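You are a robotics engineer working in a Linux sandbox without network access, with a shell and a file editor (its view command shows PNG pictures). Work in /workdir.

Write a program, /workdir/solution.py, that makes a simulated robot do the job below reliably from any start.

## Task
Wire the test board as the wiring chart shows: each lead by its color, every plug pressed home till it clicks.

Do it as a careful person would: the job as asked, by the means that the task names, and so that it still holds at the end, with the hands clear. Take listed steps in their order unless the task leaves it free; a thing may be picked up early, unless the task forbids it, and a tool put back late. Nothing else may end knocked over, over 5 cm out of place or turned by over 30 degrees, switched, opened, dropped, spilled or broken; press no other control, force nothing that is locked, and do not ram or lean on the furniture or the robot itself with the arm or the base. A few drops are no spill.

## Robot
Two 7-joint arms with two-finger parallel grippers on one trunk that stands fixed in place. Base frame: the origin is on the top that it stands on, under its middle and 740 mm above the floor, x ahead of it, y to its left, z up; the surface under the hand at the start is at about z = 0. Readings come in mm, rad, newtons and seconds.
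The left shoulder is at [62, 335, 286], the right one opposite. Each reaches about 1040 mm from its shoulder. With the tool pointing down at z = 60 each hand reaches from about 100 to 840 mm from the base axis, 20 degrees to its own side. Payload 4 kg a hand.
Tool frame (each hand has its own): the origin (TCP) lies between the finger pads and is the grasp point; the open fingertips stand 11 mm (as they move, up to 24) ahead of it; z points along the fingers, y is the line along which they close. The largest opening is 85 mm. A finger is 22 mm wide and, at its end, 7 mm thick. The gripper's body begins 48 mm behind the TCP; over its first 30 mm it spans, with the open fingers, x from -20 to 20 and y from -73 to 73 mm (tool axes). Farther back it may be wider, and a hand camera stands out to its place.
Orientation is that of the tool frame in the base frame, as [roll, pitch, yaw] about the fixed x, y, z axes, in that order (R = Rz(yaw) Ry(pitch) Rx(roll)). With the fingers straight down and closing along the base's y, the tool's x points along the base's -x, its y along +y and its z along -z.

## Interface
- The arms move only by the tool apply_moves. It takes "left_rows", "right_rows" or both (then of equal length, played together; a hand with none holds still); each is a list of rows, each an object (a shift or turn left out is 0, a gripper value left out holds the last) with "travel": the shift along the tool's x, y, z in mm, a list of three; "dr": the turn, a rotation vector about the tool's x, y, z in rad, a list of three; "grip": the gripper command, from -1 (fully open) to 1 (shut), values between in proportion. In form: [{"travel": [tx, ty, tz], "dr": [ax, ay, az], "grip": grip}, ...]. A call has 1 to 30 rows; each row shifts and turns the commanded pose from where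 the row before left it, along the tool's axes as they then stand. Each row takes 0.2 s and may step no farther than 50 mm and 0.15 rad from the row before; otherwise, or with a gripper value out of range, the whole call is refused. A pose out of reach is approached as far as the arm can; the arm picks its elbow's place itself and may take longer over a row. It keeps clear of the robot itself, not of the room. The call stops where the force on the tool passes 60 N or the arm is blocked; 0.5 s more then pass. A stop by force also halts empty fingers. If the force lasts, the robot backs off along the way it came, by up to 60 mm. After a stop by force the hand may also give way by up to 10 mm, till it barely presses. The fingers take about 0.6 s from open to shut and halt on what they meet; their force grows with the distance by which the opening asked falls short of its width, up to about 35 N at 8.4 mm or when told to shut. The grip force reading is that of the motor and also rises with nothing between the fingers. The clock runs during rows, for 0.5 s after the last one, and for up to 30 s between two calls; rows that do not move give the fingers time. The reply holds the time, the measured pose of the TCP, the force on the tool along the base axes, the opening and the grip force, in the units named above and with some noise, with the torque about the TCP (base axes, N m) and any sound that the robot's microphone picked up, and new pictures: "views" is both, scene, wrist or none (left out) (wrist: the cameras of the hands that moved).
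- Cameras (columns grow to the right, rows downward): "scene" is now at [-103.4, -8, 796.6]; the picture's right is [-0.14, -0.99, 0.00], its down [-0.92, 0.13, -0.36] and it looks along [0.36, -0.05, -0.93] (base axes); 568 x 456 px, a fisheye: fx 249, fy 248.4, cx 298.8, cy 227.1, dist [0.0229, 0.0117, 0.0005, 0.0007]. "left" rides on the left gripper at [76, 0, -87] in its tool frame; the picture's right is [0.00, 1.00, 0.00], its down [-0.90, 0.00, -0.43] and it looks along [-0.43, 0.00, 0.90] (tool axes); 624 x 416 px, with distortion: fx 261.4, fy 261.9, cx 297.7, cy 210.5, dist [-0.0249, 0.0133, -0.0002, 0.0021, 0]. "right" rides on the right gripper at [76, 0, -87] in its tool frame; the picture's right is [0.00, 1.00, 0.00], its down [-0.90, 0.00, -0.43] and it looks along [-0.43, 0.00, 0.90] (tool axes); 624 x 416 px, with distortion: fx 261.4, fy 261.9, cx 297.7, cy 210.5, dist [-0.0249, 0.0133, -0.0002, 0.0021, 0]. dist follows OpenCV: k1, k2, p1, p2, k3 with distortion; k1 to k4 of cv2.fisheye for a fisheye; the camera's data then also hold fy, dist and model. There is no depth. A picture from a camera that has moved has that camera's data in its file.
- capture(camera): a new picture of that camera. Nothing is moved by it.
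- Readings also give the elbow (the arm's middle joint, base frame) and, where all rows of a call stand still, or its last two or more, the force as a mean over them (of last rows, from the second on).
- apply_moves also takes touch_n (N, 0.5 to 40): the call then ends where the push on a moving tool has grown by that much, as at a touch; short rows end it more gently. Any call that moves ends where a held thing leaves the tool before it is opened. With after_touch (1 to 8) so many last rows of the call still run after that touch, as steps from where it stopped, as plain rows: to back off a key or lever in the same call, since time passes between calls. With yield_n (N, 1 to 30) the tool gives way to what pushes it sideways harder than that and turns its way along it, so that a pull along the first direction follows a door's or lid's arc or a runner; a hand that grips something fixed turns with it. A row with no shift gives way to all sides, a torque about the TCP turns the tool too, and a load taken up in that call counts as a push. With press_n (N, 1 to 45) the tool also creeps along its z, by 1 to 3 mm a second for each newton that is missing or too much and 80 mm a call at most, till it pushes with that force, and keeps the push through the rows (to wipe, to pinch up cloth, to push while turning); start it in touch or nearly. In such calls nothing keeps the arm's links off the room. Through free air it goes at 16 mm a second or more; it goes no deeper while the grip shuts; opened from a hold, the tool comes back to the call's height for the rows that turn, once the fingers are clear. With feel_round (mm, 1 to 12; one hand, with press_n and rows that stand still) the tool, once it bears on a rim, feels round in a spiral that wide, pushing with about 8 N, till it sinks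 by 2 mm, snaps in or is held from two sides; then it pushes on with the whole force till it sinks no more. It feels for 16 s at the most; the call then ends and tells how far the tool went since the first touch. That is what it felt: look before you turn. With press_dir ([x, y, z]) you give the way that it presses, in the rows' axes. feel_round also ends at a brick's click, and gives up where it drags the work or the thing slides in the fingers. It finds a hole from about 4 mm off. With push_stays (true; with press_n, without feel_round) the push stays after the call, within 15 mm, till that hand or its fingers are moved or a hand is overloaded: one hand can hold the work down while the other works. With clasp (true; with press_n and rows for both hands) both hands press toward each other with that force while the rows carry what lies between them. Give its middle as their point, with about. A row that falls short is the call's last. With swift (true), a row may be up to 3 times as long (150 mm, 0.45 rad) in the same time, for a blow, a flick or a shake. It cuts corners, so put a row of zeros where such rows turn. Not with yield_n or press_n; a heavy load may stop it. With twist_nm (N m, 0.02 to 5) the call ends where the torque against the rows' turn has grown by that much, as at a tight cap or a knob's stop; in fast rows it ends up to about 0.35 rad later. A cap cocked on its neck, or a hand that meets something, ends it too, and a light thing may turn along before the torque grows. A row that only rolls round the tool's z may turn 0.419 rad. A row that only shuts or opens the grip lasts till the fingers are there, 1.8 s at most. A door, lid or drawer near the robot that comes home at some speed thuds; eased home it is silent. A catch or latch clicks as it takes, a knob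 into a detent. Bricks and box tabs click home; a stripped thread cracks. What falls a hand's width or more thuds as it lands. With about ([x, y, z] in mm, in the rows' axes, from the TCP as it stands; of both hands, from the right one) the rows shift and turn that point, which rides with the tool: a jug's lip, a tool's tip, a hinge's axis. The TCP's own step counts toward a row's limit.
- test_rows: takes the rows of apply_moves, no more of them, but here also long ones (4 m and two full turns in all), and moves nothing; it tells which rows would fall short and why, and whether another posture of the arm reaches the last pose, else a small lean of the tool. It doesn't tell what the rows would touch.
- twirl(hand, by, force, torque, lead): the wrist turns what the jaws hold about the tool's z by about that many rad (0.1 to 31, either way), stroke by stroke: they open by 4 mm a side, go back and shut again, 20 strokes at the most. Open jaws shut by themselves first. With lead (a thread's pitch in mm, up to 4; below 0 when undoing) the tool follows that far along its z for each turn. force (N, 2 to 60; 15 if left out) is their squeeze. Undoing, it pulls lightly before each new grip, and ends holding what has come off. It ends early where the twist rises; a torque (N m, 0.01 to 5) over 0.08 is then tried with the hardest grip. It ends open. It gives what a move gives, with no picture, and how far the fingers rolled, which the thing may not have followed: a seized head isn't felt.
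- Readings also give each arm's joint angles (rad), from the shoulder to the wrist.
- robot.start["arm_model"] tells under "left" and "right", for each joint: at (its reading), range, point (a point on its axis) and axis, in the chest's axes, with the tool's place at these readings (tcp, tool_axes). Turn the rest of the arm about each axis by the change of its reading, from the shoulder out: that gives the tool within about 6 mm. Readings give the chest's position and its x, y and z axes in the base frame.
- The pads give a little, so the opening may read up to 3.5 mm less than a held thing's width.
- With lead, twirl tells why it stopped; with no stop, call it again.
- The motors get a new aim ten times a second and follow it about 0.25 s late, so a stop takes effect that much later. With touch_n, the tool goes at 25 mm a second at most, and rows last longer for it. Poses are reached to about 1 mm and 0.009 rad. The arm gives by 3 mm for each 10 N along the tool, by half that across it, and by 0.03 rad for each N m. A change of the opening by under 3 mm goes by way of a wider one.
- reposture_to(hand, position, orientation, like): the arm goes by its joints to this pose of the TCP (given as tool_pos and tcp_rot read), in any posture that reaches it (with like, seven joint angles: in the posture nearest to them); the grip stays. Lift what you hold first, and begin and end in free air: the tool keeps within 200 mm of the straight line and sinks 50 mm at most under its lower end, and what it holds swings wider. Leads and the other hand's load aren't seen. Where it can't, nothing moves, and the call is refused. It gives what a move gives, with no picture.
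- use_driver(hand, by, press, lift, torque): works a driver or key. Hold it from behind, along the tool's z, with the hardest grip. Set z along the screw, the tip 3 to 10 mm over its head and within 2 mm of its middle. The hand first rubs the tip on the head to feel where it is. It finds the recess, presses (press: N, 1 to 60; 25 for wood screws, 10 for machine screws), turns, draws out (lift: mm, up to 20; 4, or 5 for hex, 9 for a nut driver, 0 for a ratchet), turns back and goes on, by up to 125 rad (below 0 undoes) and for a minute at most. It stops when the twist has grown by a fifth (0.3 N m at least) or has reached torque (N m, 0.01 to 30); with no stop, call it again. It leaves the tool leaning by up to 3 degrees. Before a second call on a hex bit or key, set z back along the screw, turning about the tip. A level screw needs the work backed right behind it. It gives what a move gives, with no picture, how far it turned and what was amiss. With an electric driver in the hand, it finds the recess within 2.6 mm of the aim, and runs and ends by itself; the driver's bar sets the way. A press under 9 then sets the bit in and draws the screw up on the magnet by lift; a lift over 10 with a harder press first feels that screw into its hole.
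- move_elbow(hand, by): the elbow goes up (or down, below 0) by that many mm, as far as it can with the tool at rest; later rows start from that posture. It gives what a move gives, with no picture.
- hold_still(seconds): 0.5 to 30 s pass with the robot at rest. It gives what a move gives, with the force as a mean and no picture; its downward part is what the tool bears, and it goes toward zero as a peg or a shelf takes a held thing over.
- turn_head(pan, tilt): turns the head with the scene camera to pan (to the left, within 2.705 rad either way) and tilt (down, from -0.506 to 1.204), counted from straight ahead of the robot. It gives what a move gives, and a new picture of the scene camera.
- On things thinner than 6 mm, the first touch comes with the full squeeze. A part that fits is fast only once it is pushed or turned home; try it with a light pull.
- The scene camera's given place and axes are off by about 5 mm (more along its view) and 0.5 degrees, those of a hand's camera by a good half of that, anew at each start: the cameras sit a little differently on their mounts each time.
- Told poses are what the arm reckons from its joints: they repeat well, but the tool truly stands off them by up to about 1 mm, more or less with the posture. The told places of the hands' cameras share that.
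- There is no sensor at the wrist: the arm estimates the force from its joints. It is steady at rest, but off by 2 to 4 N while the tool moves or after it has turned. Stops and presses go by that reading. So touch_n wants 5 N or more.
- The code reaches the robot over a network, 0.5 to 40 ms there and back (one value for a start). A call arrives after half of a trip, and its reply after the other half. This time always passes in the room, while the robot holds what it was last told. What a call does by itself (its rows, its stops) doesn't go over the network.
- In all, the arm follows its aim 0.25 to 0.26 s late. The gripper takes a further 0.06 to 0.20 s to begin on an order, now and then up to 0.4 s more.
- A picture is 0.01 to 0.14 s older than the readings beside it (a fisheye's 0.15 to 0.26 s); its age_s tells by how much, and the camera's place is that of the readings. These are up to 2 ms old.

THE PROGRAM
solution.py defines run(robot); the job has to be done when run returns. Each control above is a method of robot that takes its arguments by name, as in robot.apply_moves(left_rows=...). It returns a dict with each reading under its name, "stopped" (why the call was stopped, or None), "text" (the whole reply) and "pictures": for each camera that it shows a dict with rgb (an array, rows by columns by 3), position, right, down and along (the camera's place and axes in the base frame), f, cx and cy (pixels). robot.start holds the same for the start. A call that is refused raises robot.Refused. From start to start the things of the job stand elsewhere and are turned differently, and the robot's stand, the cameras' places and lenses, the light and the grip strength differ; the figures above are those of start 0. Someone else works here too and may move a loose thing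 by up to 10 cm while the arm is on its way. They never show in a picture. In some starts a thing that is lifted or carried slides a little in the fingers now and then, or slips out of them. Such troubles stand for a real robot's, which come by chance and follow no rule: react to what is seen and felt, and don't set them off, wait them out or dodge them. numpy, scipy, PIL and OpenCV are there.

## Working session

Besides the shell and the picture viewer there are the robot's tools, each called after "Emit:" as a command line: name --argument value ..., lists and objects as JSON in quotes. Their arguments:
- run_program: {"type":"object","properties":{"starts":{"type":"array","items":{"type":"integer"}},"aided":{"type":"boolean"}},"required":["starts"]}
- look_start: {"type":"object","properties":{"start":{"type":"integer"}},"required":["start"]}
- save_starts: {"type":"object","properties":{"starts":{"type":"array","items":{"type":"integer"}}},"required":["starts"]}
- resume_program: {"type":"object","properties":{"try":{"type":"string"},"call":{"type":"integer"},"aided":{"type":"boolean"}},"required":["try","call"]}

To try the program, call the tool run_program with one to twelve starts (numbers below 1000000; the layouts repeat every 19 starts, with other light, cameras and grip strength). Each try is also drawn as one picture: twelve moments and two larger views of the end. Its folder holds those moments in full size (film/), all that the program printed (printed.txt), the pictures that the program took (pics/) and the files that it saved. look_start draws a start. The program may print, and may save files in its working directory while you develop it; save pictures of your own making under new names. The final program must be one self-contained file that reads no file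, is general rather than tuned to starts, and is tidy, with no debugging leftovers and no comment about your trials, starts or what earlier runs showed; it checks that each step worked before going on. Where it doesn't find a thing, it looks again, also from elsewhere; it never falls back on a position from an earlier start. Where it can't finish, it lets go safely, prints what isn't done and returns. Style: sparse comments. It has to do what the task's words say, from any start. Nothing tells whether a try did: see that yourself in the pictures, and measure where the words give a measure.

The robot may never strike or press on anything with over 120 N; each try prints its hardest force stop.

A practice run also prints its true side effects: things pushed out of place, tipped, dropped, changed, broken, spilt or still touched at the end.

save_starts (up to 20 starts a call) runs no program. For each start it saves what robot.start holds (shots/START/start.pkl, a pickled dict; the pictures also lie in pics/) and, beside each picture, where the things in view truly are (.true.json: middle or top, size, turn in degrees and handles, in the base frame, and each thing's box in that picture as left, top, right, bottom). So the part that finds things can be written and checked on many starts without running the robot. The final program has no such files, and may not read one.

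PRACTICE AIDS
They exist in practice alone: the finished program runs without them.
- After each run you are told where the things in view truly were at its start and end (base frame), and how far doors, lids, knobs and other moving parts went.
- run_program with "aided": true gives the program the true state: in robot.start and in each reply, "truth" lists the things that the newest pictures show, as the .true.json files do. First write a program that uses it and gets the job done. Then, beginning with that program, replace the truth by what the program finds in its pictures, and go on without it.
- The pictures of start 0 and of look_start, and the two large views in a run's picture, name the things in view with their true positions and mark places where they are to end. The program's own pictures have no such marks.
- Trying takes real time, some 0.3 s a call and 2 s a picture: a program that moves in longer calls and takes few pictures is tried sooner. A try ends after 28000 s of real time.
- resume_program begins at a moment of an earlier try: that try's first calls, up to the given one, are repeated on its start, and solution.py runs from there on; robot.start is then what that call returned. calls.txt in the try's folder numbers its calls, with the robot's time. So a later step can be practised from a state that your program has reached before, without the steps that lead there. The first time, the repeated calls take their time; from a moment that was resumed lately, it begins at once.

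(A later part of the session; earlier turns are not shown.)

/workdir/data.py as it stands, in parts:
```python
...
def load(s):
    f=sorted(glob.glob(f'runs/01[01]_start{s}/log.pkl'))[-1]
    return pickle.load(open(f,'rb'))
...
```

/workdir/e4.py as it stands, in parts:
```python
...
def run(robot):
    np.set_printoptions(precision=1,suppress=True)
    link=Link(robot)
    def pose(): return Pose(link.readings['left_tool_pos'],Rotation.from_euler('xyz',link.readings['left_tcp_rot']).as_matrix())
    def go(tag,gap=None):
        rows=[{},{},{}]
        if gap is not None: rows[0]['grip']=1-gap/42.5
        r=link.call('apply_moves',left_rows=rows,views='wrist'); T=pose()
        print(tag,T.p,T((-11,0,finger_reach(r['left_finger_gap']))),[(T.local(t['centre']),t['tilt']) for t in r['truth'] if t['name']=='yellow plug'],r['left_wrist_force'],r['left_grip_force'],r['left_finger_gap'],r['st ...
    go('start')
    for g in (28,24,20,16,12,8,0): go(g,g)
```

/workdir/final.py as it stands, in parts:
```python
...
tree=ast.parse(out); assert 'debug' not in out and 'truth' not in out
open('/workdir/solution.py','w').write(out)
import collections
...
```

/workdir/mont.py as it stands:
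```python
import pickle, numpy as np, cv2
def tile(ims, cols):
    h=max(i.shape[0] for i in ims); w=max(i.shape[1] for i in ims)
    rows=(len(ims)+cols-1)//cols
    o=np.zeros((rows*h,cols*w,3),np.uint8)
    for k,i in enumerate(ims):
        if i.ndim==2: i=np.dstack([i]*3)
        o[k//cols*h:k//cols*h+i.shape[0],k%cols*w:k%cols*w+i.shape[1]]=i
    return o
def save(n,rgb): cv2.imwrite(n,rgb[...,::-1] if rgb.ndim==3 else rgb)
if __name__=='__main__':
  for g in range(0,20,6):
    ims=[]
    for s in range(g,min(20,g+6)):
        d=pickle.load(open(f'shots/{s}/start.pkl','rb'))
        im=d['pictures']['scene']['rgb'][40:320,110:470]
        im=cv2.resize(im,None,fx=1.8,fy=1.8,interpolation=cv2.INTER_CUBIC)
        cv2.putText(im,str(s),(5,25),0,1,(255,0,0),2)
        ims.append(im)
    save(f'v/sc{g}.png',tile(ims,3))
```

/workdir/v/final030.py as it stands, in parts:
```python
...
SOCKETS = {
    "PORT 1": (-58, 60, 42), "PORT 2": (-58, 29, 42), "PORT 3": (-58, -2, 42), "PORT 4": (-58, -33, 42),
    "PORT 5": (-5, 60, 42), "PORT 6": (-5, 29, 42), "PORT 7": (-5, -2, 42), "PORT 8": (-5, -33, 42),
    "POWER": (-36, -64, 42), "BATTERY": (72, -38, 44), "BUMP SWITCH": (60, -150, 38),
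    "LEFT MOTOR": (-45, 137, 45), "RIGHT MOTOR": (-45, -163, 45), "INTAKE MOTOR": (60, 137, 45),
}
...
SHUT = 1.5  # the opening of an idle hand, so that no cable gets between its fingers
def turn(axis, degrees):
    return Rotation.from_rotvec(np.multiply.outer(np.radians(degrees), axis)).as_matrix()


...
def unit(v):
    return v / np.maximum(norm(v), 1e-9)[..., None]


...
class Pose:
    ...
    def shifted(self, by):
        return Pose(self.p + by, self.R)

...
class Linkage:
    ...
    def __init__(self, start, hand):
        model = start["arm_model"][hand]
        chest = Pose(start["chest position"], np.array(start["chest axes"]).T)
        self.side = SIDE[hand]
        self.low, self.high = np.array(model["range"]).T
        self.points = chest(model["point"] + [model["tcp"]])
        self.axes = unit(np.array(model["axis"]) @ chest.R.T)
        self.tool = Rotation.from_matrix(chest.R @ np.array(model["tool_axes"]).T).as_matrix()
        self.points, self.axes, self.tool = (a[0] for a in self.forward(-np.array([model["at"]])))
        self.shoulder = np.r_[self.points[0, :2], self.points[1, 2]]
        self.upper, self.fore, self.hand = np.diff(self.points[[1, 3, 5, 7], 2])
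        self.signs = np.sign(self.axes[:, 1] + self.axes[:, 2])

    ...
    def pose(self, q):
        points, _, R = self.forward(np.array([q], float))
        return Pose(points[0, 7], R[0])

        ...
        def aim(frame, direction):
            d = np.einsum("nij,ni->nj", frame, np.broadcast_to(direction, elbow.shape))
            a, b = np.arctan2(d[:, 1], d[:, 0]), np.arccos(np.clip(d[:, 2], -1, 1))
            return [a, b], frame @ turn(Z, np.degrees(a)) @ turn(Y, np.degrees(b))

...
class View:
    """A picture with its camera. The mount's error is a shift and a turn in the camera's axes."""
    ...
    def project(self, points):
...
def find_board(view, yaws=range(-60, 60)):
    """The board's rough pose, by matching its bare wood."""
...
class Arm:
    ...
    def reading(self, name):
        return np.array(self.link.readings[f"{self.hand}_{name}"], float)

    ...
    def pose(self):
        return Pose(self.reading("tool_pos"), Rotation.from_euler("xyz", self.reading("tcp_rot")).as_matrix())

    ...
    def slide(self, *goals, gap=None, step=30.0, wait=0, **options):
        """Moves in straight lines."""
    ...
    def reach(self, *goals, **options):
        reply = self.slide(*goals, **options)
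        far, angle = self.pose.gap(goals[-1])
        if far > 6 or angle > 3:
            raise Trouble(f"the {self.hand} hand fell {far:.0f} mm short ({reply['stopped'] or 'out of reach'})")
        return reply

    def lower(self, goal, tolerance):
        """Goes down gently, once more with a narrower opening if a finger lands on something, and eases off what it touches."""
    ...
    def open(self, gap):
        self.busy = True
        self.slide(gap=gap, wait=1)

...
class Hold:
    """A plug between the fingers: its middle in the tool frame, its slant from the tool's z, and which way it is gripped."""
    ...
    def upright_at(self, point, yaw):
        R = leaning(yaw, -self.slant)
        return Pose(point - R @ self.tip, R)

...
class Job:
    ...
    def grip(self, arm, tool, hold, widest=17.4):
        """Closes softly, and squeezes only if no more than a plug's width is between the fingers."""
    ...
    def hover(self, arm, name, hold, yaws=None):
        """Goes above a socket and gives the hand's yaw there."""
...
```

Emit:
run_program --starts '[200,201,202,203,204,205,206,207,208,209,210,211]'

```text
start 200: the program ran to its end; ended at 967 s after 486 calls; force stops 0; side effects: none; picture: runs/030_start200/film.png
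truly, at the start (base frame, mm): red lead middle [449.0, -256.0, 3.0]; red plug middle [336.0, -253.0, 7.0], turned -81.0 degrees; red plug middle [342.0, -294.0, 7.0], turned -81.0 degrees; yellow lead middle [263.0, 305.0, 3.0]; yellow plug middle [163.0, 339.0, 7.0], turned -116.0 degrees; yellow plug middle [145.0, 301.0, 7.0], turned -116.0 degrees; green lead middle [463.0, -141.0, 3.0]; green plug middle [345.0, -145.0, 7.0], turned -60.0 degrees; green plug middle [366.0, -182.0, 7.0], turned -60.0 degrees; blue lead middle [427.0, 482.0, 3.0]; blue plug middle [315.0, 459.0, 7.0], turned -68.0 degrees; blue plug middle [331.0, 420.0, 7.0], turned -68.0 degrees; white lead middle [248.0, -256.0, 3.0]; white plug middle [137.0, -217.0, 7.0], turned -89.0 degrees; white plug middle [138.0, -259.0, 7.0], turned -89.0 degrees; wiring chart middle [587.0, 157.0, 133.0], turned -94.0 degrees
truly, at the end (base frame, mm): red lead middle [405.0, 58.0, 79.0]; red plug middle [324.0, 16.0, 54.0], turned -91.0 degrees; yellow lead middle [240.0, 166.0, 95.0]; yellow plug middle [302.0, 109.0, 53.0], turned 90.0 degrees; yellow plug middle [315.0, 217.0, 56.0], turned 90.0 degrees; green lead middle [270.0, -4.0, 98.0]; green plug middle [315.0, -82.0, 58.0], turned -90.0 degrees; blue lead middle [420.0, 157.0, 146.0]; blue plug middle [355.0, 140.0, 53.0], turned -90.0 degrees; blue plug middle [420.0, 217.0, 56.0], turned -90.0 degrees; white lead middle [340.0, -44.0, 73.0]; white plug middle [420.0, -70.0, 49.0], turned 90.0 degrees; white plug middle [355.0, 47.0, 53.0], turned -91.0 degrees; green gear middle [240.0, 650.0, 6.0], turned 46.0 degrees; red gear middle [240.0, 555.0, 6.0], turned 97.0 degrees; brass pinion middle [320.0, 660.0, 12.0], turned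 29.0 degrees
The green lead: it is caught on something.
All leads are wired as the chart shows.

start 201: the program ran to its end; ended at 1059 s after 536 calls; force stops 0; side effects: none; picture: runs/030_start201/film.png
truly, at the start (base frame, mm): red lead middle [352.0, -317.0, 3.0]; red plug middle [245.0, -282.0, 7.0], turned -98.0 degrees; red plug middle [239.0, -324.0, 7.0], turned -98.0 degrees; yellow lead middle [498.0, 326.0, 3.0]; yellow plug middle [385.0, 308.0, 7.0], turned -70.0 degrees; yellow plug middle [399.0, 268.0, 7.0], turned -70.0 degrees; green lead middle [303.0, -195.0, 3.0]; green plug middle [187.0, -203.0, 7.0], turned -50.0 degrees; green plug middle [214.0, -235.0, 7.0], turned -50.0 degrees; blue lead middle [490.0, 387.0, 3.0]; blue plug middle [375.0, 391.0, 7.0], turned -82.0 degrees; blue plug middle [381.0, 350.0, 7.0], turned -82.0 degrees; white lead middle [258.0, -401.0, 3.0]; white plug middle [145.0, -379.0, 7.0], turned -91.0 degrees; wiring chart middle [608.0, -27.0, 133.0], turned -89.0 degrees
truly, at the end (base frame, mm): red lead middle [372.0, 39.0, 77.0]; red plug middle [324.0, -34.0, 54.0], turned -150.0 degrees; yellow lead middle [350.0, 142.0, 136.0]; yellow plug middle [302.0, 60.0, 53.0], turned -90.0 degrees; yellow plug middle [315.0, 167.0, 56.0], turned -90.0 degrees; green lead middle [354.0, -30.0, 89.0]; blue lead middle [359.0, 169.0, 108.0]; white lead middle [430.0, -46.0, 99.0]; white plug middle [420.0, -120.0, 49.0], turned 90.0 degrees; white plug middle [355.0, -2.0, 53.0], turned -90.0 degrees; green gear middle [240.0, 600.0, 6.0], turned 46.0 degrees; brass pinion middle [320.0, 610.0, 12.0], turned 29.0 degrees; red gear middle [240.0, 505.0, 6.0], turned 97.0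 degrees; black pinion middle [320.0, 550.0, 6.0], turned 80.0 degrees; lift motor middle [325.0, 480.0, 17.0], turned -86.0 degrees; cover plate middle [410.0, 547.0, 20.0], turned -90.0 degrees
All leads are wired as the chart shows.

start 202: the program ran to its end; ended at 1007 s after 513 calls; force stops 0; side effects: none; picture: runs/030_start202/film.png
truly, at the start (base frame, mm): red lead middle [291.0, -208.0, 3.0]; red plug middle [177.0, -206.0, 7.0], turned -80.0 degrees; red plug middle [184.0, -248.0, 7.0], turned -80.0 degrees; yellow lead middle [237.0, 213.0, 13.0]; yellow plug middle [161.0, 286.0, 7.0], turned -119.0 degrees; yellow plug middle [141.0, 249.0, 7.0], turned -119.0 degrees; green lead middle [514.0, -171.0, 3.0]; green plug middle [401.0, -151.0, 7.0], turned -90.0 degrees; green plug middle [401.0, -193.0, 7.0], turned -90.0 degrees; blue lead middle [359.0, 356.0, 3.0]; blue plug middle [244.0, 352.0, 7.0], turned -78.0 degrees; blue plug middle [253.0, 311.0, 7.0], turned -78.0 degrees; white lead middle [326.0, -357.0, 3.0]; white plug middle [224.0, -304.0, 7.0], turned -107.0 degrees; white plug middle [212.0, -344.0, 7.0], turned -107.0 degrees; wiring chart middle [598.0, 129.0, 133.0], turned -95.0 degrees
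truly, at the end (base frame, mm): red lead middle [396.0, 83.0, 69.0]; red plug middle [324.0, 16.0, 54.0], turned -150.0 degrees; red plug middle [432.0, 42.0, 57.0], turned 31.0 degrees; yellow lead middle [314.0, 176.0, 142.0]; yellow plug middle [315.0, 217.0, 56.0], turned 90.0 degrees; yellow plug middle [302.0, 108.0, 53.0], turned 90.0 degrees; green lead middle [341.0, -1.0, 91.0]; blue lead middle [343.0, 183.0, 125.0]; blue plug middle [420.0, 217.0, 56.0], turned 90.0 degrees; blue plug middle [355.0, 140.0, 53.0], turned 89.0 degrees; white lead middle [338.0, -46.0, 69.0]; white plug middle [355.0, 48.0, 53.0], turned -90.0 degrees; green gear middle [240.0, 650.0, 6.0], turned 46.0 degrees; red gear middle [240.0, 555.0, 6.0], turned 97.0 degrees; brass pinion middle [320.0, 660.0, 12.0], turned 29.0 degrees; black pinion middle [320.0, 600.0, 6.0], turned 80.0 degrees
The blue lead: its plug had to be moved to where a hand can take it.
All leads are wired as the chart shows.

start 203: the program ran to its end; ended at 1239 s after 623 calls; force stops 0; side effects: none; picture: runs/030_start203/film.png
truly, at the start (base frame, mm): red lead middle [293.0, -241.0, 3.0]; red plug middle [180.0, -239.0, 7.0], turned -81.0 degrees; red plug middle [187.0, -280.0, 7.0], turned -81.0 degrees; yellow lead middle [224.0, 299.0, 3.0]; yellow plug middle [119.0, 254.0, 7.0], turned -58.0 degrees; yellow plug middle [142.0, 218.0, 7.0], turned -58.0 degrees; green lead middle [253.0, -143.0, 3.0]; green plug middle [148.0, -90.0, 7.0], turned -95.0 degrees; green plug middle [144.0, -132.0, 7.0], turned -95.0 degrees; blue lead middle [274.0, 418.0, 3.0]; blue plug middle [170.0, 368.0, 7.0], turned -75.0 degrees; white lead middle [373.0, -433.0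, 3.0]; white plug middle [296.0, -348.0, 7.0], turned -128.0 degrees; white plug middle [270.0, -381.0, 7.0], turned -128.0 degrees; wiring chart middle [591.0, 160.0, 133.0], turned -93.0 degrees; lift motor middle [325.0, 530.0, 17.0], turned -86.0 degrees
truly, at the end (base frame, mm): red lead middle [391.0, 86.0, 69.0]; red plug middle [324.0, 16.0, 54.0], turned -150.0 degrees; red plug middle [432.0, 41.0, 57.0], turned 0.0 degrees; yellow lead middle [260.0, 162.0, 60.0]; yellow plug middle [302.0, 110.0, 53.0], turned 90.0 degrees; yellow plug middle [315.0, 217.0, 56.0], turned 91.0 degrees; green lead middle [244.0, -8.0, 105.0]; blue lead middle [346.0, 226.0, 82.0]; white lead middle [433.0, 7.0, 115.0]; white plug middle [420.0, -70.0, 49.0], turned -90.0 degrees; white plug middle [355.0, 48.0, 53.0], turned -90.0 degrees; green gear middle [240.0, 650.0, 6.0], turned 46.0 degrees; red gear middle [240.0, 555.0, 6.0], turned 97.0 degrees; brass pinion middle [320.0, 660.0, 12.0], turned 29.0 degrees; black pinion middle [320.0, 600.0, 6.0], turned 80.0 degrees; lift motor middle [325.0, 530.0, 17.0], turned -86.0 degrees
The yellow lead: its plug had to be moved to where a hand can take it.
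The yellow lead: the right hand fell 9 mm short (out of reach).
All leads are wired as the chart shows.

start 204: the program ran to its end; ended at 941 s after 485 calls; force stops 0; side effects: none; picture: runs/030_start204/film.png
truly, at the start (base frame, mm): red lead middle [495.0, -347.0, 3.0]; red plug middle [380.0, -333.0, 7.0], turned -67.0 degrees; red plug middle [396.0, -371.0, 7.0], turned -67.0 degrees; yellow lead middle [240.0, 295.0, 3.0]; yellow plug middle [135.0, 247.0, 7.0], turned -55.0 degrees; yellow plug middle [159.0, 212.0, 7.0], turned -55.0 degrees; green lead middle [302.0, -252.0, 3.0]; green plug middle [186.0, -241.0, 7.0], turned -79.0 degrees; green plug middle [194.0, -283.0, 7.0], turned -79.0 degrees; blue lead middle [446.0, 356.0, 3.0]; blue plug middle [336.0, 325.0, 7.0], turned -64.0 degrees; blue plug middle [354.0, 287.0, 7.0], turned -64.0 degrees; white lead middle [323.0, -539.0, 3.0]; white plug middle [248.0, -451.0, 7.0], turned -129.0 degrees; white plug middle [222.0, -484.0, 7.0], turned -129.0 degrees; wiring chart middle [592.0, -113.0, 133.0], turned -83.0 degrees
truly, at the end (base frame, mm): red lead middle [392.0, -8.0, 66.0]; red plug middle [324.0, -84.0, 54.0], turned -89.0 degrees; red plug middle [432.0, -58.0, 56.0], turned 30.0 degrees; yellow lead middle [262.0, 97.0, 82.0]; yellow plug middle [302.0, 9.0, 53.0], turned -90.0 degrees; yellow plug middle [315.0, 117.0, 56.0], turned 89.0 degrees; green lead middle [345.0, -100.0, 98.0]; blue lead middle [437.0, 43.0, 76.0]; blue plug middle [355.0, 40.0, 53.0], turned -90.0 degrees; white lead middle [339.0, -144.0, 72.0]; white plug middle [355.0, -52.0, 53.0], turned -90.0 degrees; green gear middle [240.0, 550.0, 6.0], turned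 46.0 degrees; brass pinion middle [320.0, 560.0, 12.0], turned 29.0 degrees; black pinion middle [320.0, 500.0, 6.0], turned 80.0 degrees; red gear middle [240.0, 455.0, 6.0], turned 97.0 degrees; lift motor middle [325.0, 430.0, 17.0], turned -86.0 degrees
All leads are wired as the chart shows.

start 205: the program ran to its end; ended at 1047 s after 525 calls; force stops 0; side effects: none; picture: runs/030_start205/film.png
truly, at the start (base frame, mm): red lead middle [457.0, -230.0, 3.0]; red plug middle [345.0, -215.0, 7.0], turned -87.0 degrees; red plug middle [347.0, -257.0, 7.0], turned -87.0 degrees; yellow lead middle [499.0, 380.0, 3.0]; yellow plug middle [391.0, 340.0, 7.0], turned -58.0 degrees; yellow plug middle [412.0, 303.0, 7.0], turned -59.0 degrees; green lead middle [237.0, -111.0, 3.0]; green plug middle [206.0, -18.0, 7.0], turned -82.0 degrees; green plug middle [212.0, -60.0, 7.0], turned -82.0 degrees; blue lead middle [299.0, 336.0, 3.0]; blue plug middle [201.0, 396.0, 7.0], turned -111.0 degrees; blue plug middle [186.0, 357.0, 7.0], turned -111.0 degrees; white lead middle [314.0, -350.0, 3.0]; white plug middle [200.0, -334.0, 7.0], turned -88.0 degrees; white plug middle [202.0, -376.0, 7.0], turned -88.0 degrees; wiring chart middle [608.0, 73.0, 133.0], turned -86.0 degrees
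truly, at the end (base frame, mm): red lead middle [409.0, 56.0, 78.0]; red plug middle [324.0, 16.0, 55.0], turned -89.0 degrees; red plug middle [432.0, 41.0, 57.0], turned 121.0 degrees; yellow lead middle [252.0, 177.0, 94.0]; yellow plug middle [315.0, 217.0, 56.0], turned -90.0 degrees; yellow plug middle [302.0, 110.0, 53.0], turned 90.0 degrees; green lead middle [346.0, 25.0, 75.0]; green plug middle [315.0, -83.0, 56.0], turned 91.0 degrees; blue lead middle [338.0, 212.0, 74.0]; blue plug middle [355.0, 140.0, 53.0], turned -90.0 degrees; blue plug middle [420.0, 217.0, 56.0], turned 90.0 degrees; white lead middle [339.0, -44.0, 70.0]; white plug middle [355.0, 47.0, 53.0], turned -90.0 degrees; green gear middle [240.0, 650.0, 6.0], turned 46.0 degrees; red gear middle [240.0, 555.0, 6.0], turned 97.0 degrees; brass pinion middle [320.0, 660.0, 12.0], turned 29.0 degrees
The yellow lead: the plug slipped out of the fingers.
All leads are wired as the chart shows.

start 206: the program ran to its end; ended at 978 s after 479 calls; force stops 0; side effects: none; picture: runs/030_start206/film.png
truly, at the start (base frame, mm): red lead middle [443.0, -241.0, 3.0]; red plug middle [330.0, -233.0, 7.0], turned -83.0 degrees; red plug middle [334.0, -275.0, 7.0], turned -83.0 degrees; yellow lead middle [272.0, 307.0, 4.0]; yellow plug middle [165.0, 303.0, 7.0], turned -91.0 degrees; yellow plug middle [164.0, 261.0, 7.0], turned -91.0 degrees; green lead middle [351.0, -158.0, 3.0]; green plug middle [235.0, -167.0, 7.0], turned -69.0 degrees; green plug middle [250.0, -206.0, 7.0], turned -69.0 degrees; blue lead middle [263.0, 383.0, 3.0]; white lead middle [274.0, -331.0, 3.0]; white plug middle [160.0, -312.0, 7.0], turned -89.0 degrees; white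 plug middle [161.0, -354.0, 7.0], turned -89.0 degrees; wiring chart middle [600.0, 68.0, 133.0], turned -89.0 degrees; lift motor middle [325.0, 530.0, 17.0], turned -86.0 degrees
truly, at the end (base frame, mm): red lead middle [407.0, 54.0, 76.0]; red plug middle [324.0, 16.0, 54.0], turned -90.0 degrees; red plug middle [432.0, 40.0, 58.0], turned 117.0 degrees; yellow lead middle [342.0, 137.0, 89.0]; yellow plug middle [302.0, 109.0, 53.0], turned -90.0 degrees; yellow plug middle [315.0, 217.0, 56.0], turned 89.0 degrees; green lead middle [341.0, 0.0, 95.0]; blue lead middle [346.0, 223.0, 83.0]; blue plug middle [355.0, 140.0, 53.0], turned -90.0 degrees; blue plug middle [420.0, 217.0, 56.0], turned 89.0 degrees; white lead middle [339.0, -44.0, 70.0]; white plug middle [355.0, 47.0, 53.0], turned -90.0 degrees; green gear middle [240.0, 650.0, 6.0], turned 46.0 degrees; red gear middle [240.0, 555.0, 6.0], turned 97.0 degrees; brass pinion middle [320.0, 660.0, 12.0], turned 29.0 degrees; black pinion middle [320.0, 600.0, 6.0], turned 80.0 degrees
All leads are wired as the chart shows.

start 207: the program ran to its end; ended at 1004 s after 514 calls; force stops 0; side effects: none; picture: runs/030_start207/film.png
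truly, at the start (base frame, mm): red lead middle [463.0, -326.0, 3.0]; red plug middle [376.0, -254.0, 7.0], turned -119.0 degrees; red plug middle [355.0, -291.0, 7.0], turned -119.0 degrees; yellow lead middle [275.0, 347.0, 3.0]; yellow plug middle [160.0, 322.0, 7.0], turned -55.0 degrees; yellow plug middle [184.0, 288.0, 7.0], turned -55.0 degrees; green lead middle [292.0, -150.0, 3.0]; green plug middle [177.0, -131.0, 7.0], turned -83.0 degrees; green plug middle [182.0, -173.0, 7.0], turned -83.0 degrees; blue lead middle [367.0, 411.0, 3.0]; blue plug middle [255.0, 434.0, 7.0], turned -91.0 degrees; blue plug middle [254.0, 392.0, 7.0], turned -91.0 degrees; white lead middle [456.0, -411.0, 3.0]; white plug middle [358.0, -351.0, 7.0], turned -111.0 degrees; white plug middle [343.0, -390.0, 7.0], turned -111.0 degrees; wiring chart middle [610.0, 52.0, 133.0], turned -86.0 degrees
truly, at the end (base frame, mm): red lead middle [407.0, 57.0, 77.0]; red plug middle [324.0, 16.0, 54.0], turned -90.0 degrees; red plug middle [432.0, 42.0, 57.0], turned 121.0 degrees; yellow lead middle [253.0, 191.0, 107.0]; yellow plug middle [302.0, 109.0, 53.0], turned -89.0 degrees; yellow plug middle [315.0, 217.0, 56.0], turned 90.0 degrees; green lead middle [330.0, 11.0, 93.0]; blue lead middle [337.0, 205.0, 71.0]; blue plug middle [355.0, 140.0, 53.0], turned -90.0 degrees; white lead middle [408.0, -7.0, 144.0]; white plug middle [355.0, 48.0, 53.0], turned -89.0 degrees; green gear middle [240.0, 650.0, 6.0], turned 46.0 degrees; red gear middle [240.0, 555.0, 6.0], turned 97.0 degrees; brass pinion middle [320.0, 660.0, 12.0], turned 29.0 degrees; black pinion middle [320.0, 600.0, 6.0], turned 80.0 degrees; lift motor middle [325.0, 530.0, 17.0], turned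 -86.0 degrees
The white lead: the plug slipped out of the fingers.
All leads are wired as the chart shows.

start 208: the program ran to its end; ended at 1172 s after 590 calls; force stops 0; side effects: none; picture: runs/030_start208/film.png
truly, at the start (base frame, mm): red lead middle [280.0, -275.0, 3.0]; red plug middle [170.0, -245.0, 7.0], turned -95.0 degrees; red plug middle [167.0, -287.0, 7.0], turned -95.0 degrees; yellow lead middle [315.0, 263.0, 27.0]; yellow plug middle [209.0, 276.0, 7.0], turned -80.0 degrees; yellow plug middle [216.0, 234.0, 7.0], turned -80.0 degrees; green lead middle [280.0, -144.0, 3.0]; green plug middle [164.0, -122.0, 7.0], turned -79.0 degrees; green plug middle [172.0, -164.0, 7.0], turned -79.0 degrees; blue lead middle [296.0, 395.0, 3.0]; blue plug middle [183.0, 415.0, 7.0], turned -90.0 degrees; blue plug middle [184.0, 373.0, 7.0], turned -90.0 degrees; white lead middle [508.0, -298.0, 3.0]; white plug middle [393.0, -301.0, 7.0], turned -78.0 degrees; white plug middle [402.0, -342.0, 7.0], turned -78.0 degrees; wiring chart middle [602.0, 32.0, 133.0], turned -84.0 degrees
truly, at the end (base frame, mm): red lead middle [376.0, 91.0, 72.0]; yellow lead middle [276.0, 204.0, 94.0]; yellow plug middle [315.0, 218.0, 56.0], turned 91.0 degrees; yellow plug middle [302.0, 109.0, 53.0], turned 91.0 degrees; green lead middle [285.0, 6.0, 67.0]; blue lead middle [344.0, 227.0, 86.0]; white lead middle [416.0, -2.0, 141.0]; green gear middle [240.0, 650.0, 6.0], turned 46.0 degrees; red gear middle [240.0, 555.0, 6.0], turned 97.0 degrees; brass pinion middle [320.0, 660.0, 12.0], turned 29.0 degrees; black pinion middle [320.0, 600.0, 6.0], turned 80.0 degrees; lift motor middle [325.0, 530.0, 17.0], turned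 -86.0 degrees; cover plate middle [410.0, 597.0, 20.0], turned -90.0 degrees; plate rest middle [410.0, 595.0, 7.0], turned -90.0 degrees
The yellow lead: the hand has no room at the plug.
The yellow lead: its plug had to be moved to where a hand can take it.
All leads are wired as the chart shows.

start 209: the program ran to its end; ended at 979 s after 489 calls; force stops 0; side effects: none; picture: runs/030_start209/film.png
truly, at the start (base frame, mm): red lead middle [346.0, -381.0, 3.0]; yellow lead middle [354.0, 284.0, 3.0]; yellow plug middle [242.0, 255.0, 7.0], turned -65.0 degrees; yellow plug middle [260.0, 217.0, 7.0], turned -65.0 degrees; green lead middle [245.0, -233.0, 3.0]; green plug middle [161.0, -152.0, 7.0], turned -96.0 degrees; green plug middle [157.0, -194.0, 7.0], turned -96.0 degrees; blue lead middle [240.0, 205.0, 9.0]; blue plug middle [133.0, 246.0, 7.0], turned -99.0 degrees; blue plug middle [127.0, 204.0, 7.0], turned -99.0 degrees; white lead middle [247.0, -389.0, 4.0]; wiring chart middle [612.0, -21.0, 133.0], turned -87.0 degrees
truly, at the end (base frame, mm): red lead middle [408.0, -71.0, 64.0]; red plug middle [324.0, -84.0, 55.0], turned -120.0 degrees; red plug middle [433.0, -59.0, 57.0], turned -178.0 degrees; yellow lead middle [342.0, 50.0, 89.0]; yellow plug middle [302.0, 10.0, 53.0], turned -90.0 degrees; yellow plug middle [315.0, 117.0, 56.0], turned 90.0 degrees; green lead middle [359.0, -81.0, 102.0]; blue lead middle [437.0, 60.0, 86.0]; blue plug middle [420.0, 117.0, 56.0], turned -90.0 degrees; blue plug middle [355.0, 40.0, 53.0], turned 89.0 degrees; white lead middle [340.0, -141.0, 68.0]; white plug middle [355.0, -53.0, 53.0], turned -90.0 degrees; green gear middle [240.0, 550.0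, 6.0], turned 46.0 degrees; brass pinion middle [320.0, 560.0, 12.0], turned 29.0 degrees; black pinion middle [320.0, 500.0, 6.0], turned 80.0 degrees; red gear middle [240.0, 455.0, 6.0], turned 97.0 degrees
All leads are wired as the chart shows.

start 210: the program ran to its end; ended at 1024 s after 512 calls; force stops 0; side effects: none; picture: runs/030_start210/film.png
truly, at the start (base frame, mm): red lead middle [468.0, -347.0, 3.0]; red plug middle [357.0, -324.0, 7.0], turned -91.0 degrees; red plug middle [357.0, -366.0, 7.0], turned -91.0 degrees; yellow lead middle [281.0, 111.0, 36.0]; yellow plug middle [189.0, 182.0, 7.0], turned -116.0 degrees; yellow plug middle [205.0, 154.0, 7.0], turned -121.0 degrees; green lead middle [303.0, -240.0, 3.0]; green plug middle [192.0, -217.0, 7.0], turned -60.0 degrees; green plug middle [213.0, -253.0, 7.0], turned -60.0 degrees; blue lead middle [280.0, 256.0, 3.0]; blue plug middle [198.0, 337.0, 7.0], turned -124.0 degrees; blue plug middle [175.0, 302.0, 7.0], turned -124.0 degrees; white lead middle [479.0, -430.0, 3.0]; white plug middle [364.0, -425.0, 7.0], turned -82.0 degrees; white plug middle [370.0, -466.0, 7.0], turned -82.0 degrees; wiring chart middle [608.0, -5.0, 133.0], turned -94.0 degrees
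truly, at the end (base frame, mm): red lead middle [387.0, -14.0, 108.0]; red plug middle [325.0, -84.0, 55.0], turned -90.0 degrees; red plug middle [432.0, -57.0, 58.0], turned 29.0 degrees; yellow lead middle [334.0, 94.0, 86.0]; yellow plug middle [302.0, 10.0, 53.0], turned -90.0 degrees; yellow plug middle [315.0, 117.0, 56.0], turned 89.0 degrees; green lead middle [354.0, -107.0, 90.0]; blue lead middle [343.0, 110.0, 74.0]; blue plug middle [355.0, 40.0, 53.0], turned -91.0 degrees; white lead middle [339.0, -145.0, 74.0]; white plug middle [355.0, -53.0, 53.0], turned -90.0 degrees; green gear middle [240.0, 550.0, 6.0], turned 46.0 degrees; brass pinion middle [320.0, 560.0, 12.0], turned 29.0 degrees; black pinion middle [320.0, 500.0, 6.0], turned 80.0 degrees; red gear middle [240.0, 455.0, 6.0], turned 97.0 degrees; lift motor middle [325.0, 430.0, 17.0], turned -86.0 degrees
The white lead: the plug slipped out of the fingers.
The yellow lead: the fingers met something above the plug.
All leads are wired as the chart shows.

start 211: the program ran to its end; ended at 1325 s after 657 calls; force stops 0; side effects: none; picture: runs/030_start211/film.png
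truly, at the start (base frame, mm): red lead middle [254.0, -300.0, 7.0]; red plug middle [172.0, -223.0, 7.0], turned -121.0 degrees; red plug middle [150.0, -259.0, 7.0], turned -121.0 degrees; yellow lead middle [441.0, 242.0, 3.0]; yellow plug middle [326.0, 251.0, 7.0], turned -84.0 degrees; yellow plug middle [330.0, 209.0, 7.0], turned -84.0 degrees; green lead middle [359.0, -252.0, 3.0]; green plug middle [242.0, -265.0, 7.0], turned -55.0 degrees; green plug middle [266.0, -299.0, 7.0], turned -55.0 degrees; blue lead middle [305.0, 267.0, 3.0]; blue plug middle [235.0, 250.0, 7.0], turned -119.0 degrees; blue plug middle [214.0, 213.0, 7.0], turned -119.0 degrees; white lead middle [248.0, -419.0, 3.0]; wiring chart middle [591.0, -142.0, 133.0], turned -98.0 degrees; lift motor middle [325.0, 430.0, 17.0], turned -86.0 degrees
truly, at the end (base frame, mm): red lead middle [389.0, -130.0, 91.0]; red plug middle [324.0, -84.0, 54.0], turned -150.0 degrees; yellow lead middle [352.0, 38.0, 76.0]; yellow plug middle [301.0, 9.0, 53.0], turned -90.0 degrees; yellow plug middle [315.0, 117.0, 56.0], turned -90.0 degrees; green lead middle [337.0, -81.0, 83.0]; blue lead middle [395.0, 69.0, 68.0]; white lead middle [337.0, -143.0, 89.0]; white plug middle [420.0, -170.0, 49.0], turned 91.0 degrees; white plug middle [355.0, -52.0, 53.0], turned -90.0 degrees; green gear middle [240.0, 550.0, 6.0], turned 46.0 degrees; brass pinion middle [320.0, 560.0, 12.0], turned 29.0 degrees; black pinion middle [320.0, 500.0, 6.0], turned 80.0 degrees; red gear middle [240.0, 455.0, 6.0], turned 97.0 degrees; lift motor middle [325.0, 430.0, 17.0], turned -86.0 degrees; cover plate middle [410.0, 497.0, 20.0], turned -90.0 degrees
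The blue lead: the fingers missed its cable.
The blue lead: its plug had to be moved to where a hand can take it.
The blue lead: its plug had to be moved to where a hand can take it.
The yellow lead: the fingers met something above the plug.
The yellow lead: the fingers met something above the plug.
All leads are wired as the chart shows.
```

```bash
cd /workdir; ls runs/030_start211 runs/030_start211/film; ls runs/030_start211/pics | tail -8; cat runs/030_start211/pics/$(ls runs/030_start211/pics | grep json | tail -1) | head -c 700
```

```text
runs/030_start211:
calls.txt
film
film.png
pics
printed.txt
solution.py

runs/030_start211/film:
00_0s.png
01_32s.png
02_71s.png
03_158s.png
04_221s.png
05_315s.png
06_439s.png
07_611s.png
08_796s.png
09_983s.png
10_1150s.png
11_1325s.png
692_right.json
692_right.png
704_right.json
704_right.png
706_right.json
706_right.png
708_right.json
708_right.png
{"position": [382.2, 182.0, 327.7], "right": [0.9848, -0.1743, 0.0001], "down": [-0.1382, -0.7806, 0.6095], "along": [-0.1062, -0.6002, -0.7927], "f": 261.4, "cx": 297.7, "cy": 210.5, "fy": 261.9, "dist": [-0.0249, 0.0133, -0.0002, 0.0021, 0], "model": "radial", "age_s": 0.024}
```

View /workdir/runs/030_start208/film.png

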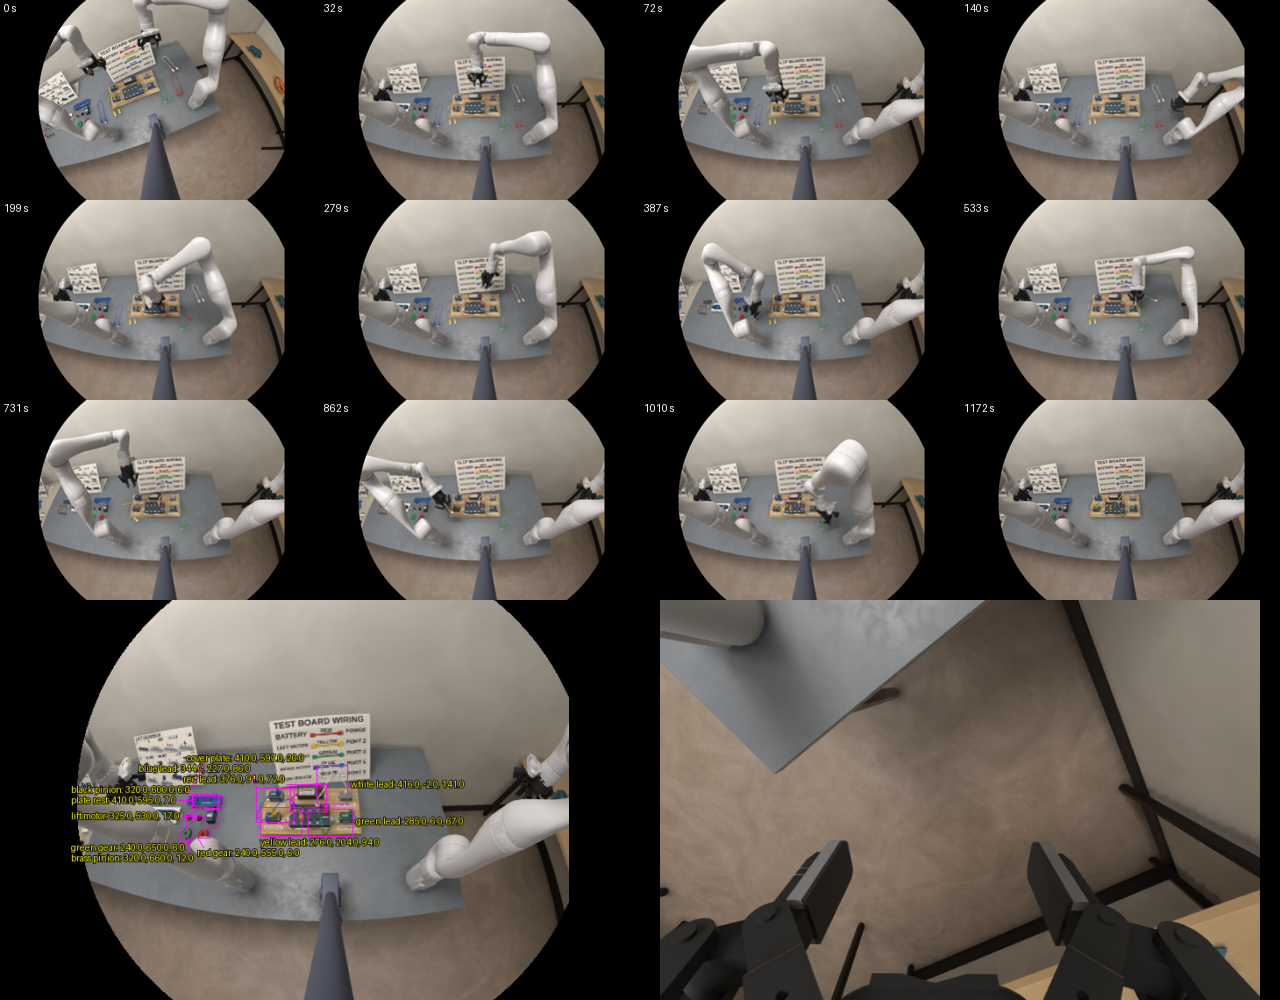

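```bash
cd /workdir && cat > ends.py <<'E'
import sys,glob,json,cv2,numpy as np
from mont import tile,save
import importlib.util
spec=importlib.util.spec_from_file_location('s','v/final030.py'); S=importlib.util.module_from_spec(spec); spec.loader.exec_module(S)
def view(f):
    d=json.load(open(f[:-3]+'json')); d['rgb']=cv2.imread(f)[...,::-1]; return S.View(d),d['rgb']
ims=[]
k=int(sys.argv[1])
for run in sorted(sum((glob.glob(f'runs/{a}') for a in sys.argv[2:]),[])):
    fs=sorted(glob.glob(run+'/pics/*t.png'),key=lambda f:int(f.split('/')[-1].split('_')[0]))
    v,raw=view(fs[-k]); b=S.find_board(v,[0]) or S.Pose((340,0,0))
    x,y=np.mgrid[115:-115:-0.85,210:-210:-0.85]
    px=np.float32(v.project(b(np.stack([x,y,0*x+45],-1))))
    im=cv2.remap(np.ascontiguousarray(raw),px,None,cv2.INTER_CUBIC); cv2.putText(im,run.split('start')[1],(5,20),0,.7,(255,0,255),2); ims.append(im)
save('v/a.png',tile(ims,3))
E
python3 ends.py 2 '030_*'
```

```text
(no output)
```

View /workdir/v/a.png

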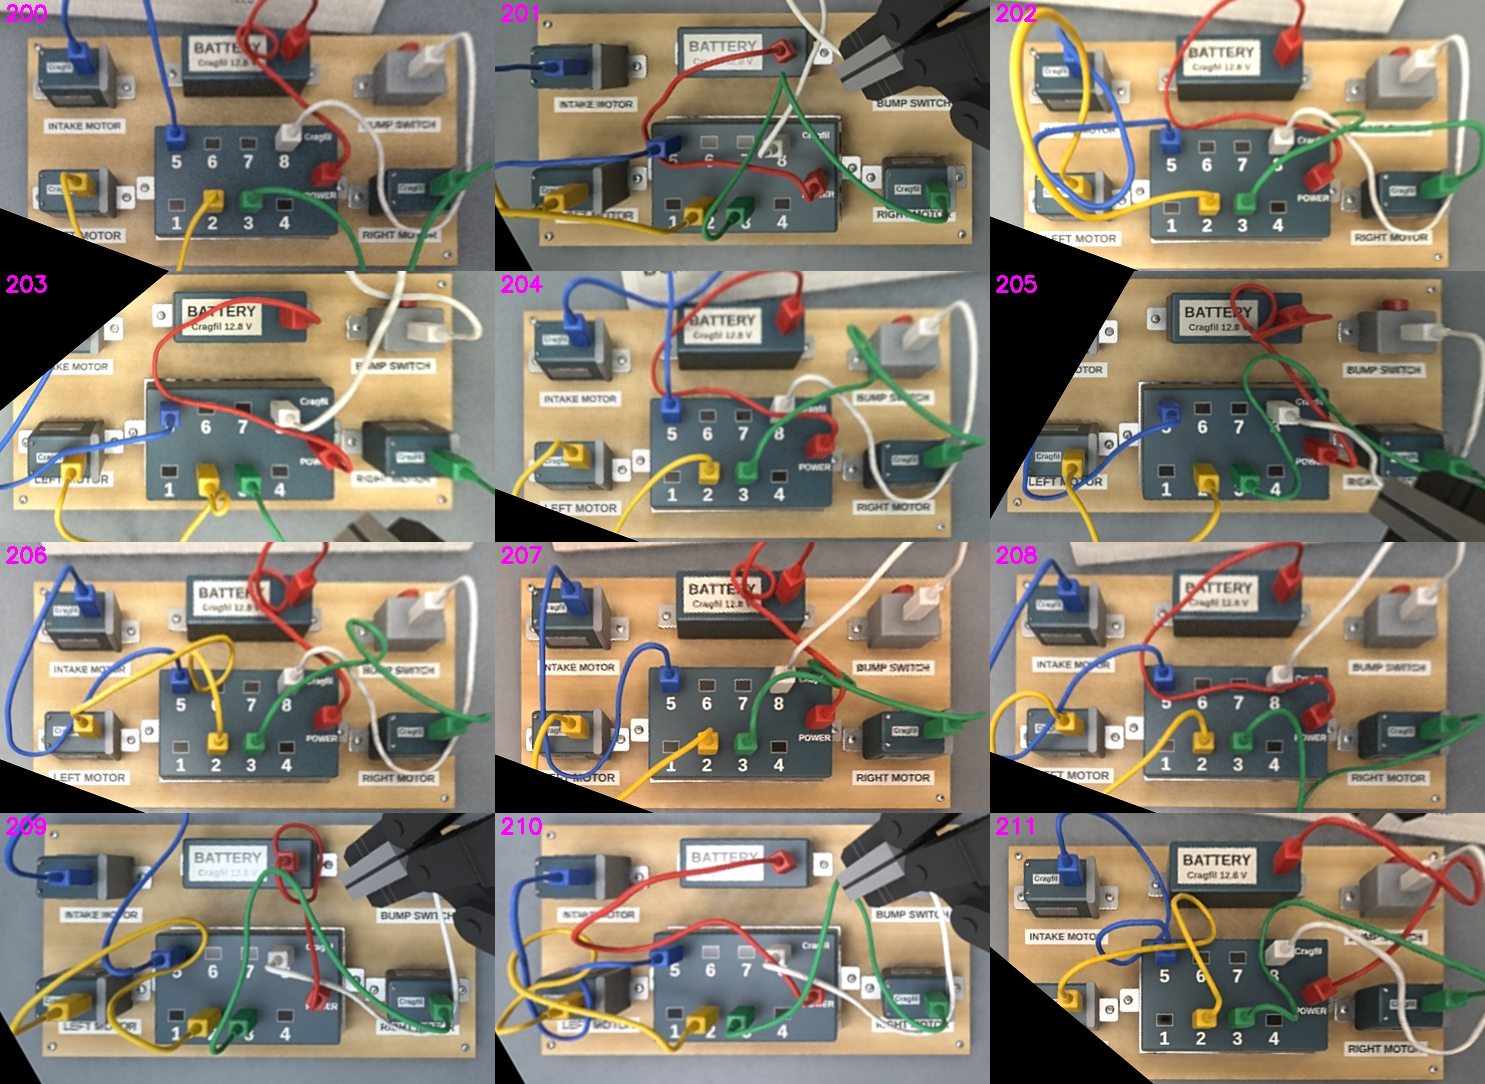

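```bash
cd /workdir && python3 ends.py 3 '030_start20[19]' 030_start210 && cp v/a.png v/b.png && python3 ends.py 1 '030_start20[035]' && python3 -c "
import cv2,numpy as np
cv2.imwrite('v/a.png',np.vstack([cv2.imread('v/b.png'),cv2.imread('v/a.png')]))"; cat e5.py; tail -4 runs/030_start200/calls.txt
```

```text
import numpy as np
def run(robot):
    for h in ('left','right'): print({k:v for k,v in robot.start.items() if k.startswith(h) and 'joint' not in k and 'elbow' not in k})
    h=min(('left','right'),key=lambda h:robot.start[h+'_tool_pos'][2])
    robot.capture(camera=h)
    r=robot.apply_moves(**{h+'_rows':[{'grip':1},{},{}]},views='wrist'); print(r[h+'_finger_gap'],r[h+'_wrist_force'])
482 960.3 s reposture_to
483 962.9 s reposture_to
484 965.5 s reposture_to
485 967.0 s apply_moves
```

View /workdir/v/a.png

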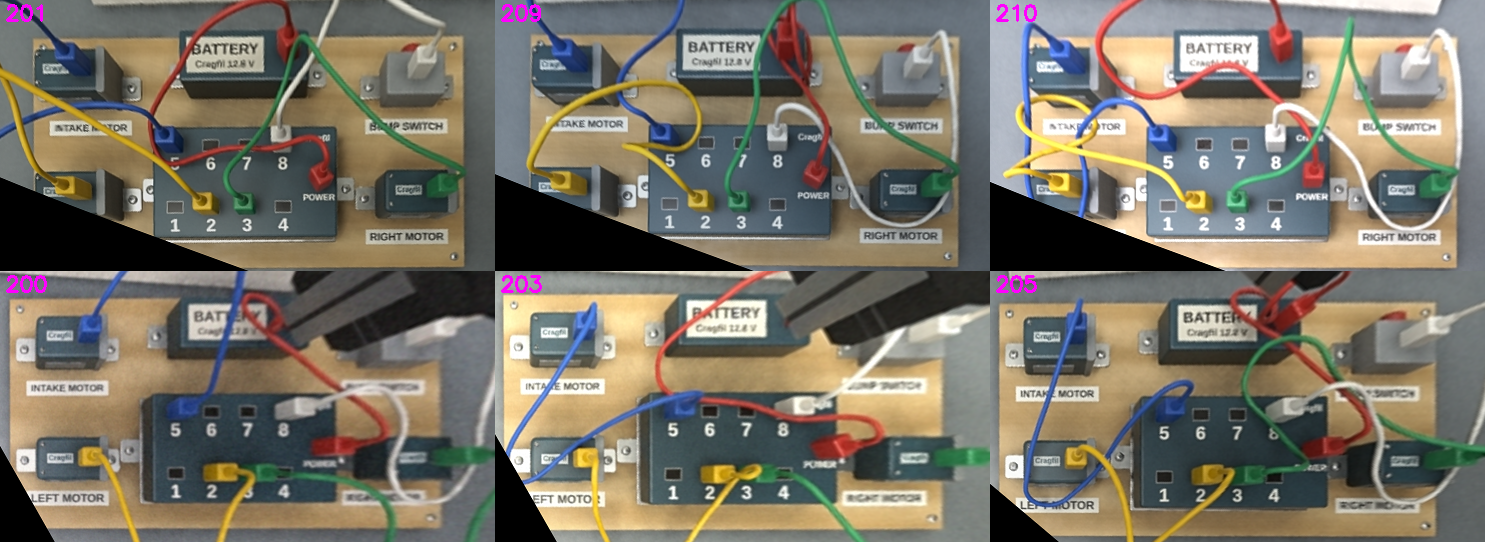

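```bash
cd /workdir && cat > e7.py <<'E'

def run(robot):
    np.set_printoptions(precision=1,suppress=True)
    job=Job(robot); room=job.room; arm=job.right
    room.board=job.left.board=arm.board=Pose((360,80,0)); room.chart=Pose((512,162,0),turn(Z,-4))
    name='RIGHT MOTOR'; arm.tether=np.array([500,-83,0.])
    room.seated={'PORT 3':'green','BUMP SWITCH':'white','POWER':'red'}
    arm.slide(gap=SHUT,wait=3)
    hold=Hold('green',np.array([-7.0,0,21]),Hold.STRAIGHT,True)
    tool=hold.upright_at(arm.board(SOCKETS[name])+(1-2*hold.prong[0])*Z,job.hover(arm,name,hold,[0,180]))
    shift=16*unit(tool.R[:,0]*(1,1,0))
    arm.open(24); arm.reach(arm.aim.shifted(shift),tool.shifted(shift+30*Z)); arm.lower(tool.shifted(shift),5); arm.reach(arm.aim.shifted(-shift),step=3,touch_n=10)
    def tell(w,r): print(w,arm.pose.p,arm.gap,arm.reading('wrist_force'),r.get('heard'),[t['centre'] for t in r.get('truth',[]) if t['name']=='green plug'])
    tell('before',arm.slide(views='wrist'))
    print(bool(job.grip(arm,tool,hold,18.2)),job.link.sounds.split())
    tell('press',arm.slide(wait=6,press_n=20,views='wrist'))
    arm.hold=None
    for k in range(9): tell('pull',arm.slide(arm.aim.shifted(2*Z),wait=2))
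    arm.slide(gap=30,wait=2)
E
cat v/final030.py e7.py > solution.py; sed -i 's/^        self.eye = .*/        self.eye = np.array([76.,0,-87])/; s/^        self.gains, self.mount = .*/        self.gains, self.mount = np.ones(3), np.zeros(6)/' solution.py
python3 - <<'E'
import pickle
st=pickle.load(open('/workdir/shots/181/start.pkl','rb'))
s=open('/workdir/solution.py').read()
s=s.replace('''    np.set_printoptions(precision=1,suppress=True)
    job=Job''','''    np.set_printoptions(precision=1,suppress=True)
    robot.start.setdefault("arm_model",%r)
    job=Job'''%st['arm_model'])
open('/workdir/solution.py','w').write(s)
E
python3 -c "import solution"
```

```text
(no output)
```

Emit:
resume_program --try "030_start200" --call 485 --aided true

```text
start 200: the program ran to its end; ended at 1000 s after 22 calls; force stops 0; side effects: wire white lead is still touched; picture: runs/031_start200/film.png
truly, at the start (base frame, mm): red lead middle [449.0, -256.0, 3.0]; red plug middle [336.0, -253.0, 7.0], turned -81.0 degrees; red plug middle [342.0, -294.0, 7.0], turned -81.0 degrees; yellow lead middle [263.0, 305.0, 3.0]; yellow plug middle [163.0, 339.0, 7.0], turned -116.0 degrees; yellow plug middle [145.0, 301.0, 7.0], turned -116.0 degrees; green lead middle [463.0, -141.0, 3.0]; green plug middle [345.0, -145.0, 7.0], turned -60.0 degrees; green plug middle [366.0, -182.0, 7.0], turned -60.0 degrees; blue lead middle [427.0, 482.0, 3.0]; blue plug middle [315.0, 459.0, 7.0], turned -68.0 degrees; blue plug middle [331.0, 420.0, 7.0], turned -68.0 degrees; white lead middle [248.0, -256.0, 3.0]; white plug middle [137.0, -217.0, 7.0], turned -89.0 degrees; white plug middle [138.0, -259.0, 7.0], turned -89.0 degrees; wiring chart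 middle [587.0, 157.0, 133.0], turned -94.0 degrees
truly, at the end (base frame, mm): red lead middle [405.0, 58.0, 78.0]; red plug middle [324.0, 16.0, 54.0], turned -91.0 degrees; red plug middle [432.0, 42.0, 56.0], turned 120.0 degrees; yellow lead middle [238.0, 169.0, 97.0]; green lead middle [306.0, 19.0, 72.0]; green plug middle [304.0, 91.0, 52.0], turned 57.0 degrees; green plug middle [316.0, -80.0, 67.0], turned -90.0 degrees; blue lead middle [420.0, 157.0, 146.0]; blue plug middle [355.0, 140.0, 53.0], turned -90.0 degrees; blue plug middle [420.0, 217.0, 56.0], turned -90.0 degrees; white lead middle [345.0, -49.0, 80.0]; white plug middle [420.0, -70.0, 49.0], turned 90.0 degrees; white plug middle [355.0, 47.0, 53.0], turned -91.0 degrees; green gear middle [240.0, 650.0, 6.0], turned 46.0 degrees; red gear middle [240.0, 555.0, 6.0], turned 97.0 degrees; brass pinion middle [320.0, 660.0, 12.0], turned 29.0 degrees
before [305.1 -83.   77.3] 24.2 [-0.1 -1.7 -0.1] None [[304.0, 91.0, 52.0], [315.0, -82.0, 57.0]]
True []
press [305.4 -83.4  76.7] 16.0 [-5.8 -6.8 21.4] None [[304.0, 91.0, 52.0], [315.0, -82.0, 56.0]]
pull [305.5 -83.4  76.8] 16.0 [-4.6 -5.4 14.3] None [[304.0, 91.0, 52.0], [316.0, -82.0, 56.0]]
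pull [305.5 -83.4  76.8] 16.0 [-4.3 -5.1 11.5] None [[304.0, 91.0, 52.0], [316.0, -82.0, 56.0]]
pull [305.6 -83.5  76.8] 16.0 [-3.4 -4.4  6. ] None [[304.0, 91.0, 52.0], [316.0, -82.0, 56.0]]
pull [305.7 -83.5  76.9] 16.0 [-2.8 -3.4  1. ] None [[304.0, 91.0, 52.0], [316.0, -82.0, 56.0]]
pull [305.9 -83.7  77.1] 16.0 [-3.4 -1.8 -5.2] None [[304.0, 91.0, 52.0], [316.0, -83.0, 56.0]]
pull [306.  -83.5  77.6] 16.0 [-3.6 -2.3 -9.5] None [[304.0, 91.0, 52.0], [316.0, -83.0, 56.0]]
pull [306.1 -83.6  80.1] 16.0 [-3.5 -2.7 -9.5] None [[304.0, 91.0, 52.0], [316.0, -83.0, 59.0]]
pull [306.2 -83.6  84.2] 16.0 [-3.2 -4.1 -4.5] None [[304.0, 91.0, 52.0], [316.0, -83.0, 63.0]]
pull [306.2 -83.4  86.9] 16.0 [-5.3 -2.8 -1.6] pop [[304.0, 91.0, 52.0], [316.0, -83.0, 66.0]]
```

```bash
cd /workdir && cp v/final030.py solution.py
```

```text
(no output)
```

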